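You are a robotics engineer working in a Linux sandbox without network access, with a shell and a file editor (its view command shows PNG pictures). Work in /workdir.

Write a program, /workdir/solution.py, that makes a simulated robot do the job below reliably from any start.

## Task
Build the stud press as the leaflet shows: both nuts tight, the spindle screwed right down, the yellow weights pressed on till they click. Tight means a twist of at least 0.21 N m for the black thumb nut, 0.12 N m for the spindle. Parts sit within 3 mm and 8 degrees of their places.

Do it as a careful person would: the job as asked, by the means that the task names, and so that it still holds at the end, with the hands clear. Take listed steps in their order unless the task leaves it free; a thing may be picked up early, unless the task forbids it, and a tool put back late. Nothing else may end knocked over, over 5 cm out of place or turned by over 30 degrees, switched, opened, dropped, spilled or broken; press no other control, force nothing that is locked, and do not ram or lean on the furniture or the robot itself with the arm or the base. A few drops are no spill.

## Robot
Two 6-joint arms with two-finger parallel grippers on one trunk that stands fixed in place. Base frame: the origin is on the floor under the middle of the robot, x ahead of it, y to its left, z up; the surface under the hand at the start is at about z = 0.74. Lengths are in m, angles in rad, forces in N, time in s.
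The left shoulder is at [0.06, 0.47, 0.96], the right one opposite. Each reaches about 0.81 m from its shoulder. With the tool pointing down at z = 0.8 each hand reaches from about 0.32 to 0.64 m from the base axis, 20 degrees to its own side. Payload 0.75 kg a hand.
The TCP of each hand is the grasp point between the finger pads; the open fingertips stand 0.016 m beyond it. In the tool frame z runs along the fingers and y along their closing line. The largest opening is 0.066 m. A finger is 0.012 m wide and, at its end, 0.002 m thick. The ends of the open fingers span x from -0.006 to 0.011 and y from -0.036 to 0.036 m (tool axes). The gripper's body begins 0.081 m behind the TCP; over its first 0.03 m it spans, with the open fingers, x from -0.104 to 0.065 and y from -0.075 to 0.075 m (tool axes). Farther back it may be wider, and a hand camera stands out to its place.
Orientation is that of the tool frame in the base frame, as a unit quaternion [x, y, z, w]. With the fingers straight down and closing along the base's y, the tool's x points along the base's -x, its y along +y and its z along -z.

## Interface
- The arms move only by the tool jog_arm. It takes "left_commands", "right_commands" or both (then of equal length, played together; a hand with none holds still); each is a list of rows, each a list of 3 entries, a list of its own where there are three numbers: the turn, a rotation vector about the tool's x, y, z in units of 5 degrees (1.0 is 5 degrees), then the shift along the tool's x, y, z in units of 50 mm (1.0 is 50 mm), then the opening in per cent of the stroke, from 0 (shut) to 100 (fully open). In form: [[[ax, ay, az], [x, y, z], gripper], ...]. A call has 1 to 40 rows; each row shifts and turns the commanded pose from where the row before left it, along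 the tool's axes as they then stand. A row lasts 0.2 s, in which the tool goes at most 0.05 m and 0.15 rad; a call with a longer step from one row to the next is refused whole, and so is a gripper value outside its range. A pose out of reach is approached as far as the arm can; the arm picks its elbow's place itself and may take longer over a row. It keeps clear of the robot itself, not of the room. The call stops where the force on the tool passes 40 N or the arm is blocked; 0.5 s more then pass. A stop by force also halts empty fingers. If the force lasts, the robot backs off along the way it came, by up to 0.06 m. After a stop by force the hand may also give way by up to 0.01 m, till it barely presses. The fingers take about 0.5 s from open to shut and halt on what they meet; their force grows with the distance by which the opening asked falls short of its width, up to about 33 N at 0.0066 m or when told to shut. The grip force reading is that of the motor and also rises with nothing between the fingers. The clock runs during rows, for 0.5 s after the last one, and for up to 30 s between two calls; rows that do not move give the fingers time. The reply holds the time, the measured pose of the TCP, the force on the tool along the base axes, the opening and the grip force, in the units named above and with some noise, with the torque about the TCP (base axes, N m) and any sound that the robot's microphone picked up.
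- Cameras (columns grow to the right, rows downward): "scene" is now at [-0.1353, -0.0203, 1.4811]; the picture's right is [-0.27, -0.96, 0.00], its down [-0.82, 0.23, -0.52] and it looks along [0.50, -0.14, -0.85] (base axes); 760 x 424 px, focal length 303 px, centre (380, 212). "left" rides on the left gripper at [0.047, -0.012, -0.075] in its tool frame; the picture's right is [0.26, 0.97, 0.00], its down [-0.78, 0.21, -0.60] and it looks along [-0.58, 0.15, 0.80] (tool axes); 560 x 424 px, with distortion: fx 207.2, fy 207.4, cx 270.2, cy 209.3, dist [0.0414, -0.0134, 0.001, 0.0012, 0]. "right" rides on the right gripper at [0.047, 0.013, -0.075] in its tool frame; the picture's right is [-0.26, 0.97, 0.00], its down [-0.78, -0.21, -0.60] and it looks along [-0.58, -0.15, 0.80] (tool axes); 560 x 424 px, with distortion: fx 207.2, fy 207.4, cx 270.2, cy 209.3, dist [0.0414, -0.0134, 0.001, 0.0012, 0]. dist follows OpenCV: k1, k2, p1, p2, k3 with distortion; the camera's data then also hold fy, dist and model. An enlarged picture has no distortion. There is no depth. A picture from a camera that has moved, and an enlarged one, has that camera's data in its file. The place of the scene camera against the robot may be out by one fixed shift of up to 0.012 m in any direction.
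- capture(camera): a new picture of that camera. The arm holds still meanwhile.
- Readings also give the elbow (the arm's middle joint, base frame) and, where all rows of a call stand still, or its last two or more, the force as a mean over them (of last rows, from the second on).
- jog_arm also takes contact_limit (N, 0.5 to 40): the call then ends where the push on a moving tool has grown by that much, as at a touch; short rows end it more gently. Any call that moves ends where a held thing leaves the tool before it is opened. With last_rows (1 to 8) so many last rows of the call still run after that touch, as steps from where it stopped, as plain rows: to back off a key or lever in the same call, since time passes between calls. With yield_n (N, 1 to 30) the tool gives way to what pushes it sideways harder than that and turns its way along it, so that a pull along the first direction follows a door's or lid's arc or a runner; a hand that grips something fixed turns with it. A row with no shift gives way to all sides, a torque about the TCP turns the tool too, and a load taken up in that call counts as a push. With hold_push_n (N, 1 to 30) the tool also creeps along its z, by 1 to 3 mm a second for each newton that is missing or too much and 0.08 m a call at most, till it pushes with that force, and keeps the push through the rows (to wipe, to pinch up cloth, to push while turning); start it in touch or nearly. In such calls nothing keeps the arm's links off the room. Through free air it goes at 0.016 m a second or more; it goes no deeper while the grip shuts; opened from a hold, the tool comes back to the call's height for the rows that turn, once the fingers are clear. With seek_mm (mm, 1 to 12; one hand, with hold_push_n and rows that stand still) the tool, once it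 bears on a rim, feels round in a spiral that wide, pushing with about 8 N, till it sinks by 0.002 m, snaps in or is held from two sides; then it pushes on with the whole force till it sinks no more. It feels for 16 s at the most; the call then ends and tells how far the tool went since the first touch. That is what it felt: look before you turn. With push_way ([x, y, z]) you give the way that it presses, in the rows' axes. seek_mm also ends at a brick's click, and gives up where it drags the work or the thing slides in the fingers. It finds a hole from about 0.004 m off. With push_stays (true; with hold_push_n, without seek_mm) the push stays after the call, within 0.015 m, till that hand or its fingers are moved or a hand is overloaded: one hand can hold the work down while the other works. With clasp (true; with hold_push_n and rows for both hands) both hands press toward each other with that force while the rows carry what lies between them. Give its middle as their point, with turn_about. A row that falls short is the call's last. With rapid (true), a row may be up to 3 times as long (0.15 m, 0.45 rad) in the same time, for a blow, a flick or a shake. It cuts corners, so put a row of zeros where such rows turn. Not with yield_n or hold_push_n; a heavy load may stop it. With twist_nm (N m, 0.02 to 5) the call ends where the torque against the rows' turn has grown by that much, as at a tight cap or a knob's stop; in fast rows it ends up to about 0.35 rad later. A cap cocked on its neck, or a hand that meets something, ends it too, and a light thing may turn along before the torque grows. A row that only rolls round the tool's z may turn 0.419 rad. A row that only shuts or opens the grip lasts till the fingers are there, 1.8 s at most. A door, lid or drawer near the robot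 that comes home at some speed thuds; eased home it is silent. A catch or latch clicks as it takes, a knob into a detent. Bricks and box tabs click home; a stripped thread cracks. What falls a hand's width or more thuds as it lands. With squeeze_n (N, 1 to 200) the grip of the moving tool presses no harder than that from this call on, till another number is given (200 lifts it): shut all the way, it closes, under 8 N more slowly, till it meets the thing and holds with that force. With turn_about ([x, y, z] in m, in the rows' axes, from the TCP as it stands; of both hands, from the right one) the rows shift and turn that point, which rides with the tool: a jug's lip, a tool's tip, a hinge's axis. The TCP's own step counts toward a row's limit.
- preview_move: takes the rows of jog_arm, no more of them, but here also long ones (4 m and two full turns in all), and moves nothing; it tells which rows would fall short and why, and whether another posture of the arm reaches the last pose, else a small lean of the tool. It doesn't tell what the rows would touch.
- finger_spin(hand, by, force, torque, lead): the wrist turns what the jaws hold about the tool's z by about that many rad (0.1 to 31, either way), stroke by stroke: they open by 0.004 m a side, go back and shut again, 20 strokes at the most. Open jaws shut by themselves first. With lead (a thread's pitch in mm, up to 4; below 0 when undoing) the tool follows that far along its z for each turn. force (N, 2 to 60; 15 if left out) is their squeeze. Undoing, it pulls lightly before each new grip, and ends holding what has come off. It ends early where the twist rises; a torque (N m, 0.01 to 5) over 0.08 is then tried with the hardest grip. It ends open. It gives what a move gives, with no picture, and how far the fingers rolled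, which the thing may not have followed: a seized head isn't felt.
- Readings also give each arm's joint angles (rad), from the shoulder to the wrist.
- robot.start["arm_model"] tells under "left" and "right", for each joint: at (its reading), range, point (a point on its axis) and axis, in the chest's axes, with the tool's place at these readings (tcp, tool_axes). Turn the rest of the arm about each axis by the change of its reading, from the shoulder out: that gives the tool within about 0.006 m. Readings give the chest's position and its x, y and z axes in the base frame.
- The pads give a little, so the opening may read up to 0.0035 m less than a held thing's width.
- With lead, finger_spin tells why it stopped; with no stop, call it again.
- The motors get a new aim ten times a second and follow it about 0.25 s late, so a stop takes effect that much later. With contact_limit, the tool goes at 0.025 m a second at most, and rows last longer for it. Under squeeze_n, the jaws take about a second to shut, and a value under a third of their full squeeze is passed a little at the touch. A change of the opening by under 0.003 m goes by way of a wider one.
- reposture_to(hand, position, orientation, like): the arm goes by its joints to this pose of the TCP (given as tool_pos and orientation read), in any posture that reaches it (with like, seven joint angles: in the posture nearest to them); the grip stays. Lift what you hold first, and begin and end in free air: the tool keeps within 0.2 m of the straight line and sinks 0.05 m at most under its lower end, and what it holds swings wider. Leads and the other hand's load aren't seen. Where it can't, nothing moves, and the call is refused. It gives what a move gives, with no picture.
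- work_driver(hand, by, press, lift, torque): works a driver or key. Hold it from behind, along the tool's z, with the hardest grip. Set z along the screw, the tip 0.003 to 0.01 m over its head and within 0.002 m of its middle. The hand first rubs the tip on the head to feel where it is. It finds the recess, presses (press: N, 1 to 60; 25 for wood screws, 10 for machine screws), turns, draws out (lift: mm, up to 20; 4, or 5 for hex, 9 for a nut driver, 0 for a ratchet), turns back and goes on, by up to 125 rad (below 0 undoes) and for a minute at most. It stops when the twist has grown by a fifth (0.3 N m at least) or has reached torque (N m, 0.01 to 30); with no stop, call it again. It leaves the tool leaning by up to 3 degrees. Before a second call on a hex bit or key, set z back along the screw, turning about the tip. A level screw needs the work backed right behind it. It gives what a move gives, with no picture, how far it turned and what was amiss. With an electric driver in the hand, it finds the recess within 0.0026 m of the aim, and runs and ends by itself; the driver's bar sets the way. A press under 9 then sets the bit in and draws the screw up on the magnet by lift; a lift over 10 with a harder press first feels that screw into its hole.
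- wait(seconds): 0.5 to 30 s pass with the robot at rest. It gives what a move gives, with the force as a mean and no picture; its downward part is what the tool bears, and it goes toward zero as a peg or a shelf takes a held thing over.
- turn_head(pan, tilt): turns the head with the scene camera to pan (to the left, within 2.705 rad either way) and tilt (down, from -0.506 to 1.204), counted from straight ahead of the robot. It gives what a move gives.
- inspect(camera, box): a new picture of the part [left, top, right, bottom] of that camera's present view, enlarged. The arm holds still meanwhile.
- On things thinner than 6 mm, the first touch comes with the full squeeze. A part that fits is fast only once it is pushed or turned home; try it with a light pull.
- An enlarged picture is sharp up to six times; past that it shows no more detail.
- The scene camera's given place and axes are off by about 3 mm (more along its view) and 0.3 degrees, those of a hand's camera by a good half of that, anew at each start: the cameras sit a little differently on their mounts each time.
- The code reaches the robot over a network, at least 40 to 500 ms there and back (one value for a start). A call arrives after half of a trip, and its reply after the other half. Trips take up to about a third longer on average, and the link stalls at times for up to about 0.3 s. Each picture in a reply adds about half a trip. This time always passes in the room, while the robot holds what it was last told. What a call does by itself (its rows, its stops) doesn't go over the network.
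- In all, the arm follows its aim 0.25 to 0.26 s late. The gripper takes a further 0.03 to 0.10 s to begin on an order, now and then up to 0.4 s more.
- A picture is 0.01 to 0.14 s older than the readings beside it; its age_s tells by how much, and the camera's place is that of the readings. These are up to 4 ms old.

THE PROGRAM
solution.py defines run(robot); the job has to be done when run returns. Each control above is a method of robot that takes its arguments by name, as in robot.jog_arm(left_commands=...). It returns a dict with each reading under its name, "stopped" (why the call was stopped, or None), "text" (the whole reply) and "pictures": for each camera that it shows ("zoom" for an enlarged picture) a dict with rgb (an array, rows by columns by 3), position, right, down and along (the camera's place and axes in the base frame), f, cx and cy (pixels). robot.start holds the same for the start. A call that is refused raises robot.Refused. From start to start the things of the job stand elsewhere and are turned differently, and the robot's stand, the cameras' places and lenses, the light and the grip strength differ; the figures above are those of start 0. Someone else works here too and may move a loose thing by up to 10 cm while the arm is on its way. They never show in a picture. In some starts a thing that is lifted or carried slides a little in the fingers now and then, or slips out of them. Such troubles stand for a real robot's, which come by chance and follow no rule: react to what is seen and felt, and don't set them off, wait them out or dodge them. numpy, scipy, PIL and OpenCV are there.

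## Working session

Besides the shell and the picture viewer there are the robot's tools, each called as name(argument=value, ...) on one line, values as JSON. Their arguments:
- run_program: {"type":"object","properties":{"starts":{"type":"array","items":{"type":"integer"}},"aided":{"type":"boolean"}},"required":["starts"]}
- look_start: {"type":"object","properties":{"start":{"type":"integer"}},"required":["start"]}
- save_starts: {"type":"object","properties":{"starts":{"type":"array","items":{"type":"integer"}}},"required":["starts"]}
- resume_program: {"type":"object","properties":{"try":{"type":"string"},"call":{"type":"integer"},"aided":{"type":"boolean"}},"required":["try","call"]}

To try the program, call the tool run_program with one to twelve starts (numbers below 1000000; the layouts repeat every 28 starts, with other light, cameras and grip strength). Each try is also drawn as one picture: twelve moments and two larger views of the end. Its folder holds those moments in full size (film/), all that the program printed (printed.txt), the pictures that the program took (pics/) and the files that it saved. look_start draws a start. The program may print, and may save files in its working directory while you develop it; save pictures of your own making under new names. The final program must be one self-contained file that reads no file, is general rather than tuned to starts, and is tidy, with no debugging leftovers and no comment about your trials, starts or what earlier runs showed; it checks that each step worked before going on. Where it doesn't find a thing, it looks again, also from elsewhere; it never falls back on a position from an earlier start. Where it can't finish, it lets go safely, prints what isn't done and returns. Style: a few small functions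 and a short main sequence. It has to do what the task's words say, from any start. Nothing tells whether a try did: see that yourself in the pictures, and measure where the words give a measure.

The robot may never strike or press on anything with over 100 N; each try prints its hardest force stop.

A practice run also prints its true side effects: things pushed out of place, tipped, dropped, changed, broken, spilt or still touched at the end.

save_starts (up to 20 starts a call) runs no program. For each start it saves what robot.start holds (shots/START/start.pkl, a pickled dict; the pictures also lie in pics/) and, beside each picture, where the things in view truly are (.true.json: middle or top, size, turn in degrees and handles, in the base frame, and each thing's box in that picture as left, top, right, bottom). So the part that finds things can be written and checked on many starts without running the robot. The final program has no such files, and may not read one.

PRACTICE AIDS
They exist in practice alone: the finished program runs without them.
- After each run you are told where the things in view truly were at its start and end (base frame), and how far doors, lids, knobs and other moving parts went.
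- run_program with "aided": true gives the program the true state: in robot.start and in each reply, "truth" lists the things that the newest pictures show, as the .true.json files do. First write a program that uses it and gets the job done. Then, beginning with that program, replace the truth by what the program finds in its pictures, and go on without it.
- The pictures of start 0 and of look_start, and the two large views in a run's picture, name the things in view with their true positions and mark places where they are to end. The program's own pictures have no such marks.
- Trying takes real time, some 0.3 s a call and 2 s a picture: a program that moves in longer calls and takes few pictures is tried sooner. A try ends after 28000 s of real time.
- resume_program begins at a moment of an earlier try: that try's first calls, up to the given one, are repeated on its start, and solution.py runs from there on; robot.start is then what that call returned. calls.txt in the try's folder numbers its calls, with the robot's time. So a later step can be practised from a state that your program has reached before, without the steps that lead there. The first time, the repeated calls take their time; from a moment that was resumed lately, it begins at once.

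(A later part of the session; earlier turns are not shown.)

run_program(starts=[0,1,2,3,4,5,6,7], aided=true)

```text
start 0: the program ran to its end; ended at 2228 s after 1611 calls; force stops 0; side effects: none; picture: runs/029_start0/film.png
truly, at the start (base frame, m): press bed middle [0.5, -0.135, 0.817], turned -175.0 degrees; black anvil die middle [0.564, 0.163, 0.783], turned -85.0 degrees; white fence bar middle [0.684, -0.202, 0.748], turned -10.0 degrees; ram plate middle [0.334, 0.203, 0.746], turned 82.0 degrees; steel punch die middle [0.499, 0.249, 0.751], turned -85.0 degrees; blue cross bar middle [0.414, 0.139, 0.748], turned 95.0 degrees; red rubber spring middle [0.584, -0.332, 0.762], turned -172.0 degrees; brass guide bush middle [0.32, -0.074, 0.748], turned -71.0 degrees; thick washer middle [0.358, -0.263, 0.755], turned -99.0 degrees; red rubber spring middle [0.432, -0.424, 0.762], turned 6.0 degrees; brass guide bush middle [0.626, -0.268, 0.748], turned 83.0 degrees; thick washer middle [0.413, -0.271, 0.755], turned -99.0 degrees; black thumb nut middle [0.302, -0.147, 0.747], turned 155.0 degrees; black thumb nut middle [0.48, -0.29, 0.747], turned 124.0 degrees; spindle middle [0.505, 0.35, 0.751], turned -57.0 degrees; yellow fly weight middle [0.509, -0.379, 0.753], turned -164.0 degrees
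truly, at the end (base frame, m): press bed middle [0.324, -0.009, 0.817], turned 95.0 degrees; black anvil die middle [0.33, -0.008, 0.763], turned 140.0 degrees; white fence bar middle [0.287, -0.013, 0.77], turned 96.0 degrees; ram plate middle [0.331, -0.009, 0.818], turned -85.0 degrees; steel punch die middle [0.331, -0.009, 0.819], turned 3.0 degrees; blue cross bar middle [0.33, -0.008, 0.87], turned 96.0 degrees; red rubber spring middle [0.336, -0.066, 0.784], turned -151.0 degrees; brass guide bush middle [0.336, -0.066, 0.815], turned -81.0 degrees; thick washer middle [0.358, -0.263, 0.755], turned -99.0 degrees; red rubber spring middle [0.325, 0.049, 0.784], turned -64.0 degrees; thick washer middle [0.413, -0.271, 0.755], turned -99.0 degrees; black thumb nut middle [0.302, -0.147, 0.747], turned 155.0 degrees; black thumb nut middle [0.48, -0.29, 0.747], turned 124.0 degrees; spindle middle [0.505, 0.35, 0.751], turned -57.0 degrees; yellow fly weight middle [0.509, -0.379, 0.753], turned -164.0 degrees; yellow fly weight middle [0.704, -0.259, 0.753], turned 85.0 degrees
That didn't work: the bed isn't where it was
That didn't work: neither hand can take the punch
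That didn't work: the cross bar doesn't go on
That didn't work: the cross bar doesn't go on
That didn't work: the cross bar isn't where it was
That didn't work: neither hand can take the cross bar
That didn't work: neither hand can take the cross bar
That didn't work: neither hand can take the cross bar
That didn't work: neither hand can take the cross bar
Not done: cross bar, washer, washer, nut, nut, spindle, weight, weight

start 1: the program ran to its end; ended at 3695 s after 1961 calls; force stops 0; side effects: none; picture: runs/029_start1/film.png
truly, at the start (base frame, m): press bed middle [0.468, 0.15, 0.817], turned -88.0 degrees; black anvil die middle [0.463, 0.297, 0.783], turned -101.0 degrees; white fence bar middle [0.314, -0.114, 0.748], turned 131.0 degrees; ram plate middle [0.297, 0.325, 0.746], turned -108.0 degrees; steel punch die middle [0.332, 0.162, 0.765], turned 101.0 degrees; blue cross bar middle [0.381, 0.352, 0.748], turned -90.0 degrees; red rubber spring middle [0.461, -0.055, 0.762], turned -107.0 degrees; brass guide bush middle [0.56, 0.006, 0.748], turned 32.0 degrees; thick washer middle [0.256, -0.196, 0.755], turned -109.0 degrees; red rubber spring middle [0.507, 0.01, 0.762], turned -41.0 degrees; brass guide bush middle [0.363, 0.072, 0.748], turned -84.0 degrees; thick washer middle [0.309, -0.215, 0.755], turned -109.0 degrees; black thumb nut middle [0.338, -0.005, 0.747], turned 139.0 degrees; black thumb nut middle [0.394, -0.133, 0.747], turned 116.0 degrees; spindle middle [0.526, 0.487, 0.751], turned -94.0 degrees; yellow fly weight middle [0.422, -0.241, 0.753], turned -159.0 degrees
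truly, at the end (base frame, m): press bed middle [0.43, 0.106, 0.817], turned -111.0 degrees; black anvil die middle [0.463, 0.297, 0.783], turned -101.0 degrees; white fence bar middle [0.356, -0.283, 0.748], turned -149.0 degrees; ram plate middle [0.297, 0.325, 0.746], turned -108.0 degrees; steel punch die middle [0.332, 0.162, 0.765], turned 101.0 degrees; blue cross bar middle [0.381, 0.352, 0.748], turned -90.0 degrees; red rubber spring middle [0.461, -0.055, 0.762], turned -107.0 degrees; brass guide bush middle [0.56, 0.006, 0.748], turned 32.0 degrees; thick washer middle [0.256, -0.196, 0.755], turned -109.0 degrees; red rubber spring middle [0.336, -0.143, 0.762], turned -116.0 degrees; brass guide bush middle [0.3, 0.118, 0.748], turned -39.0 degrees; thick washer middle [0.309, -0.215, 0.755], turned -109.0 degrees; black thumb nut middle [0.277, 0.178, 0.747], turned 138.0 degrees; black thumb nut middle [0.394, -0.133, 0.747], turned 116.0 degrees; spindle middle [0.526, 0.487, 0.751], turned -94.0 degrees; yellow fly weight middle [0.422, -0.241, 0.753], turned -159.0 degrees
That didn't work: the bed doesn't come within reach
That didn't work: the bed doesn't come within reach
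That didn't work: the bed doesn't come within reach
That didn't work: the bed doesn't come within reach
That didn't work: the bed doesn't come within reach
That didn't work: the bed doesn't come within reach
That didn't work: the bed doesn't come within reach
Not done: anvil, fence, spring, spring, bush, bush, ram plate, punch, cross bar, washer, washer, nut, nut, spindle, weight, weight

start 2: the program ran to its end; ended at 3507 s after 1918 calls; force stops 0; side effects: none; picture: runs/029_start2/film.png
truly, at the start (base frame, m): press bed middle [0.462, -0.124, 0.817], turned -79.0 degrees; black anvil die middle [0.529, 0.1, 0.783], turned -89.0 degrees; white fence bar middle [0.303, -0.077, 0.748], turned 151.0 degrees; ram plate middle [0.314, 0.188, 0.746], turned -99.0 degrees; steel punch die middle [0.455, 0.051, 0.765], turned 58.0 degrees; blue cross bar middle [0.384, 0.114, 0.748], turned -95.0 degrees; red rubber spring middle [0.303, -0.215, 0.762], turned 68.0 degrees; brass guide bush middle [0.587, -0.144, 0.748], turned 51.0 degrees; thick washer middle [0.325, -0.456, 0.755], turned -72.0 degrees; red rubber spring middle [0.406, -0.332, 0.762], turned 147.0 degrees; brass guide bush middle [0.288, -0.157, 0.748], turned 67.0 degrees; thick washer middle [0.379, -0.438, 0.755], turned -72.0 degrees; black thumb nut middle [0.305, -0.296, 0.747], turned -158.0 degrees; black thumb nut middle [0.435, -0.274, 0.747], turned 3.0 degrees; spindle middle [0.476, 0.314, 0.751], turned 27.0 degrees; yellow fly weight middle [0.458, -0.466, 0.753], turned -145.0 degrees
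truly, at the end (base frame, m): press bed middle [0.433, -0.1, 0.817], turned -60.0 degrees; black anvil die middle [0.529, 0.1, 0.783], turned -89.0 degrees; white fence bar middle [0.286, -0.097, 0.748], turned 151.0 degrees; ram plate middle [0.326, 0.222, 0.746], turned -90.0 degrees; steel punch die middle [0.455, 0.051, 0.765], turned 58.0 degrees; blue cross bar middle [0.385, 0.18, 0.748], turned -90.0 degrees; red rubber spring middle [0.303, -0.215, 0.762], turned 68.0 degrees; brass guide bush middle [0.587, -0.144, 0.748], turned 51.0 degrees; thick washer middle [0.325, -0.456, 0.755], turned -72.0 degrees; red rubber spring middle [0.406, -0.332, 0.762], turned 147.0 degrees; brass guide bush middle [0.288, -0.157, 0.748], turned 67.0 degrees; thick washer middle [0.379, -0.438, 0.755], turned -72.0 degrees; black thumb nut middle [0.305, -0.296, 0.747], turned -158.0 degrees; black thumb nut middle [0.435, -0.274, 0.747], turned 3.0 degrees; spindle middle [0.476, 0.314, 0.751], turned 27.0 degrees; yellow fly weight middle [0.458, -0.466, 0.753], turned -145.0 degrees
That didn't work: the bed doesn't come within reach
That didn't work: the bed doesn't come within reach
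That didn't work: the bed doesn't come within reach
That didn't work: the bed doesn't come within reach
That didn't work: the bed doesn't come within reach
That didn't work: the bed doesn't come within reach
That didn't work: the bed doesn't come within reach
Not done: anvil, fence, spring, spring, bush, bush, ram plate, punch, cross bar, washer, washer, nut, nut, spindle, weight, weight

start 3: the program ran to its end; ended at 185 s after 131 calls; force stops 0; side effects: none; picture: runs/029_start3/film.png
truly, at the start (base frame, m): press bed middle [0.462, 0.0, 0.817], turned -84.0 degrees; black anvil die middle [0.504, 0.168, 0.783], turned -91.0 degrees; white fence bar middle [0.322, -0.002, 0.748], turned -88.0 degrees; ram plate middle [0.283, 0.206, 0.746], turned -104.0 degrees; steel punch die middle [0.265, 0.133, 0.777], turned 74.0 degrees; blue cross bar middle [0.396, 0.241, 0.748], turned -91.0 degrees; red rubber spring middle [0.334, -0.258, 0.762], turned 153.0 degrees; brass guide bush middle [0.472, -0.303, 0.748], turned -131.0 degrees; thick washer middle [0.278, -0.399, 0.755], turned -56.0 degrees; red rubber spring middle [0.474, -0.138, 0.762], turned -35.0 degrees; brass guide bush middle [0.401, -0.182, 0.748], turned -93.0 degrees; thick washer middle [0.324, -0.368, 0.755], turned -56.0 degrees; black thumb nut middle [0.347, -0.089, 0.747], turned 51.0 degrees; black thumb nut middle [0.262, -0.187, 0.747], turned -178.0 degrees; spindle middle [0.424, 0.35, 0.751], turned -175.0 degrees; yellow fly weight middle [0.565, -0.303, 0.753], turned 114.0 degrees
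truly, at the end (base frame, m): press bed middle [0.462, 0.0, 0.817], turned -84.0 degrees; black anvil die middle [0.504, 0.168, 0.783], turned -91.0 degrees; white fence bar middle [0.322, -0.002, 0.748], turned -88.0 degrees; ram plate middle [0.283, 0.206, 0.746], turned -104.0 degrees; steel punch die middle [0.265, 0.133, 0.777], turned 74.0 degrees; blue cross bar middle [0.396, 0.241, 0.748], turned -91.0 degrees; red rubber spring middle [0.334, -0.258, 0.762], turned 153.0 degrees; brass guide bush middle [0.472, -0.303, 0.748], turned -131.0 degrees; thick washer middle [0.278, -0.399, 0.755], turned -56.0 degrees; red rubber spring middle [0.474, -0.138, 0.762], turned -35.0 degrees; brass guide bush middle [0.401, -0.182, 0.748], turned -93.0 degrees; thick washer middle [0.324, -0.368, 0.755], turned -56.0 degrees; black thumb nut middle [0.347, -0.089, 0.747], turned 51.0 degrees; black thumb nut middle [0.262, -0.187, 0.747], turned -178.0 degrees; spindle middle [0.424, 0.35, 0.751], turned -175.0 degrees; yellow fly weight middle [0.565, -0.303, 0.753], turned 114.0 degrees
That didn't work: the punch isn't where it was
That didn't work: the left arm finds no way there
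That didn't work: the left arm finds no way there
That didn't work: the left arm finds no way there
That didn't work: the left arm finds no way there
That didn't work: the left arm finds no way there
That didn't work: the left arm finds no way there
Not done: anvil, fence, spring, spring, bush, bush, ram plate, punch, cross bar, washer, washer, nut, nut, spindle, weight, weight

start 4: the program ran to its end; ended at 398 s after 189 calls; force stops 0; side effects: none; picture: runs/029_start4/film.png
truly, at the start (base frame, m): press bed middle [0.522, 0.143, 0.817], turned -82.0 degrees; black anvil die middle [0.533, 0.295, 0.783], turned -83.0 degrees; white fence bar middle [0.42, 0.088, 0.748], turned 105.0 degrees; ram plate middle [0.369, 0.278, 0.746], turned 104.0 degrees; steel punch die middle [0.626, 0.028, 0.765], turned 142.0 degrees; blue cross bar middle [0.44, 0.352, 0.748], turned -88.0 degrees; red rubber spring middle [0.371, -0.06, 0.762], turned -176.0 degrees; brass guide bush middle [0.573, 0.004, 0.748], turned 15.0 degrees; thick washer middle [0.423, -0.214, 0.755], turned -84.0 degrees; red rubber spring middle [0.638, -0.105, 0.762], turned 28.0 degrees; brass guide bush middle [0.456, -0.046, 0.748], turned -78.0 degrees; thick washer middle [0.479, -0.209, 0.755], turned -84.0 degrees; black thumb nut middle [0.306, -0.025, 0.747], turned 15.0 degrees; black thumb nut middle [0.319, -0.096, 0.747], turned -166.0 degrees; spindle middle [0.557, 0.54, 0.751], turned -41.0 degrees; yellow fly weight middle [0.579, -0.223, 0.753], turned 133.0 degrees
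truly, at the end (base frame, m): press bed middle [0.522, 0.143, 0.817], turned -82.0 degrees; black anvil die middle [0.381, 0.157, 0.752], turned -75.0 degrees; white fence bar middle [0.42, 0.088, 0.748], turned 105.0 degrees; ram plate middle [0.369, 0.278, 0.746], turned 104.0 degrees; steel punch die middle [0.626, 0.028, 0.765], turned 142.0 degrees; blue cross bar middle [0.44, 0.352, 0.748], turned -88.0 degrees; red rubber spring middle [0.371, -0.06, 0.762], turned -176.0 degrees; brass guide bush middle [0.573, 0.004, 0.748], turned 15.0 degrees; thick washer middle [0.423, -0.214, 0.755], turned -84.0 degrees; red rubber spring middle [0.638, -0.105, 0.762], turned 28.0 degrees; brass guide bush middle [0.456, -0.046, 0.748], turned -78.0 degrees; black thumb nut middle [0.306, -0.025, 0.747], turned 15.0 degrees; black thumb nut middle [0.319, -0.096, 0.747], turned -166.0 degrees; spindle middle [0.557, 0.54, 0.751], turned -41.0 degrees; yellow fly weight middle [0.579, -0.223, 0.753], turned 133.0 degrees; yellow fly weight middle [0.515, -0.108, 0.753], turned -1.0 degrees
That didn't work: the anvil sits badly in the fingers
That didn't work: the anvil isn't where it was
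The left hand is in trouble: the left arm finds no way there
That didn't work: the left arm finds no way there
The left hand is in trouble: the left arm finds no way there
That didn't work: the left arm finds no way there
The left hand is in trouble: the left arm finds no way there
That didn't work: the left arm finds no way there
The left hand is in trouble: the left arm finds no way there
That didn't work: the left arm finds no way there
The left hand is in trouble: the left arm finds no way there
That didn't work: the left arm finds no way there
The left hand is in trouble: the left hand can't reach there
The left hand is in trouble: the left arm finds no way there
Not done: anvil, fence, spring, spring, bush, bush, ram plate, punch, cross bar, washer, washer, nut, nut, spindle, weight, weight

start 5: the program ran to its end; ended at 720 s after 367 calls; force stops 0; side effects: none; picture: runs/029_start5/film.png
truly, at the start (base frame, m): press bed middle [0.338, -0.121, 0.817], turned -106.0 degrees; black anvil die middle [0.424, 0.052, 0.783], turned -107.0 degrees; white fence bar middle [0.416, -0.312, 0.748], turned 46.0 degrees; ram plate middle [0.24, 0.199, 0.746], turned -48.0 degrees; steel punch die middle [0.475, 0.016, 0.751], turned -123.0 degrees; blue cross bar middle [0.46, -0.132, 0.748], turned -93.0 degrees; red rubber spring middle [0.392, -0.385, 0.762], turned -152.0 degrees; brass guide bush middle [0.51, -0.313, 0.748], turned 132.0 degrees; thick washer middle [0.255, -0.444, 0.755], turned -95.0 degrees; red rubber spring middle [0.59, -0.217, 0.762], turned -139.0 degrees; brass guide bush middle [0.308, -0.383, 0.748], turned -161.0 degrees; thick washer middle [0.31, -0.449, 0.755], turned -95.0 degrees; black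 thumb nut middle [0.24, -0.254, 0.747], turned -162.0 degrees; black thumb nut middle [0.315, -0.282, 0.747], turned 32.0 degrees; spindle middle [0.443, 0.244, 0.781], turned -86.0 degrees; yellow fly weight middle [0.388, -0.521, 0.753], turned -106.0 degrees
truly, at the end (base frame, m): press bed middle [0.311, -0.003, 0.817], turned -83.0 degrees; black anvil die middle [0.424, 0.052, 0.783], turned -107.0 degrees; white fence bar middle [0.416, -0.312, 0.748], turned 46.0 degrees; ram plate middle [0.24, 0.199, 0.746], turned -48.0 degrees; steel punch die middle [0.475, 0.016, 0.751], turned -123.0 degrees; blue cross bar middle [0.46, -0.132, 0.748], turned -93.0 degrees; red rubber spring middle [0.392, -0.385, 0.762], turned -152.0 degrees; brass guide bush middle [0.51, -0.313, 0.748], turned 132.0 degrees; thick washer middle [0.255, -0.444, 0.755], turned -95.0 degrees; red rubber spring middle [0.59, -0.217, 0.762], turned -139.0 degrees; brass guide bush middle [0.308, -0.383, 0.748], turned -161.0 degrees; thick washer middle [0.31, -0.449, 0.755], turned -95.0 degrees; black thumb nut middle [0.24, -0.254, 0.747], turned -162.0 degrees; black thumb nut middle [0.315, -0.282, 0.747], turned 32.0 degrees; spindle middle [0.443, 0.244, 0.781], turned -86.0 degrees; yellow fly weight middle [0.388, -0.521, 0.753], turned -106.0 degrees
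That didn't work: the anvil isn't where it was
That didn't work: no anvil is to be seen
That didn't work: no anvil is to be seen
That didn't work: no anvil is to be seen
That didn't work: no anvil is to be seen
That didn't work: no anvil is to be seen
That didn't work: no anvil is to be seen
Not done: anvil, fence, spring, spring, bush, bush, ram plate, punch, cross bar, washer, washer, nut, nut, spindle, weight, weight

start 6: the program ran to its end; ended at 505 s after 332 calls; force stops 0; side effects: none; picture: runs/029_start6/film.png
truly, at the start (base frame, m): press bed middle [0.462, 0.045, 0.817], turned -81.0 degrees; black anvil die middle [0.517, 0.207, 0.783], turned -87.0 degrees; white fence bar middle [0.654, -0.087, 0.748], turned 96.0 degrees; ram plate middle [0.348, 0.061, 0.746], turned -90.0 degrees; steel punch die middle [0.325, 0.26, 0.765], turned -10.0 degrees; blue cross bar middle [0.401, 0.266, 0.748], turned -94.0 degrees; red rubber spring middle [0.283, -0.024, 0.762], turned 74.0 degrees; brass guide bush middle [0.369, -0.099, 0.748], turned 8.0 degrees; thick washer middle [0.385, -0.274, 0.755], turned -91.0 degrees; red rubber spring middle [0.327, -0.314, 0.762], turned 164.0 degrees; brass guide bush middle [0.588, -0.05, 0.748], turned 98.0 degrees; thick washer middle [0.441, -0.275, 0.755], turned -91.0 degrees; black thumb nut middle [0.412, -0.152, 0.747], turned 39.0 degrees; black thumb nut middle [0.328, -0.25, 0.747], turned -11.0 degrees; spindle middle [0.444, 0.24, 0.761], turned -51.0 degrees; yellow fly weight middle [0.4, -0.342, 0.753], turned -26.0 degrees
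truly, at the end (base frame, m): press bed middle [0.314, 0.015, 0.817], turned -170.0 degrees; black anvil die middle [0.313, 0.021, 0.763], turned -4.0 degrees; white fence bar middle [0.654, -0.087, 0.748], turned 96.0 degrees; ram plate middle [0.293, 0.206, 0.746], turned -60.0 degrees; steel punch die middle [0.325, 0.26, 0.765], turned -10.0 degrees; blue cross bar middle [0.401, 0.266, 0.748], turned -94.0 degrees; red rubber spring middle [0.272, 0.102, 0.762], turned 75.0 degrees; brass guide bush middle [0.334, -0.16, 0.748], turned 8.0 degrees; thick washer middle [0.385, -0.274, 0.755], turned -91.0 degrees; red rubber spring middle [0.327, -0.314, 0.762], turned 164.0 degrees; brass guide bush middle [0.588, -0.05, 0.748], turned 98.0 degrees; thick washer middle [0.441, -0.275, 0.755], turned -91.0 degrees; black thumb nut middle [0.412, -0.152, 0.747], turned 39.0 degrees; black thumb nut middle [0.328, -0.25, 0.747], turned -11.0 degrees; spindle middle [0.444, 0.24, 0.761], turned -51.0 degrees; yellow fly weight middle [0.4, -0.342, 0.753], turned -26.0 degrees
That didn't work: the fence can't be taken as planned
That didn't work: the right hand can't reach there
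That didn't work: the fence isn't where it was
That didn't work: the right arm finds no way there
That didn't work: the right arm finds no way there
That didn't work: the right arm finds no way there
That didn't work: the right arm finds no way there
Not done: fence, spring, spring, bush, bush, ram plate, punch, cross bar, washer, washer, nut, nut, spindle, weight, weight

start 7: the program ran to its end; ended at 1920 s after 1024 calls; force stops 0; side effects: none; picture: runs/029_start7/film.png
truly, at the start (base frame, m): press bed middle [0.436, -0.108, 0.817], turned -109.0 degrees; black anvil die middle [0.51, 0.08, 0.783], turned -90.0 degrees; white fence bar middle [0.297, 0.058, 0.748], turned -170.0 degrees; ram plate middle [0.295, 0.241, 0.746], turned 42.0 degrees; steel punch die middle [0.446, 0.092, 0.765], turned 14.0 degrees; blue cross bar middle [0.396, 0.091, 0.748], turned 90.0 degrees; red rubber spring middle [0.286, -0.458, 0.762], turned 14.0 degrees; brass guide bush middle [0.269, -0.154, 0.748], turned -143.0 degrees; thick washer middle [0.257, -0.328, 0.755], turned -99.0 degrees; red rubber spring middle [0.565, -0.178, 0.762], turned -73.0 degrees; brass guide bush middle [0.633, -0.304, 0.748], turned -124.0 degrees; thick washer middle [0.312, -0.337, 0.755], turned -99.0 degrees; black thumb nut middle [0.517, -0.285, 0.747], turned 29.0 degrees; black thumb nut middle [0.41, -0.281, 0.747], turned -56.0 degrees; spindle middle [0.521, 0.301, 0.751], turned -3.0 degrees; yellow fly weight middle [0.489, -0.494, 0.753], turned -97.0 degrees
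truly, at the end (base frame, m): press bed middle [0.337, -0.011, 0.817], turned -64.0 degrees; black anvil die middle [0.51, 0.08, 0.783], turned -90.0 degrees; white fence bar middle [0.284, 0.139, 0.748], turned -180.0 degrees; ram plate middle [0.295, 0.241, 0.746], turned 42.0 degrees; steel punch die middle [0.446, 0.092, 0.765], turned 14.0 degrees; blue cross bar middle [0.407, 0.161, 0.748], turned 90.0 degrees; red rubber spring middle [0.286, -0.458, 0.762], turned 14.0 degrees; brass guide bush middle [0.269, -0.154, 0.748], turned -143.0 degrees; thick washer middle [0.257, -0.328, 0.755], turned -99.0 degrees; red rubber spring middle [0.565, -0.178, 0.762], turned -73.0 degrees; brass guide bush middle [0.633, -0.304, 0.748], turned -124.0 degrees; thick washer middle [0.312, -0.337, 0.755], turned -99.0 degrees; black thumb nut middle [0.517, -0.285, 0.747], turned 29.0 degrees; black thumb nut middle [0.41, -0.281, 0.747], turned -56.0 degrees; spindle middle [0.521, 0.301, 0.751], turned -3.0 degrees; yellow fly weight middle [0.489, -0.494, 0.753], turned -97.0 degrees
That didn't work: the bed doesn't come within reach
That didn't work: the bed doesn't come within reach
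That didn't work: the anvil isn't where it was
That didn't work: no anvil is to be seen
That didn't work: no anvil is to be seen
That didn't work: no anvil is to be seen
That didn't work: the anvil isn't where it was
Not done: anvil, fence, spring, spring, bush, bush, ram plate, punch, cross bar, washer, washer, nut, nut, spindle, weight, weight
```

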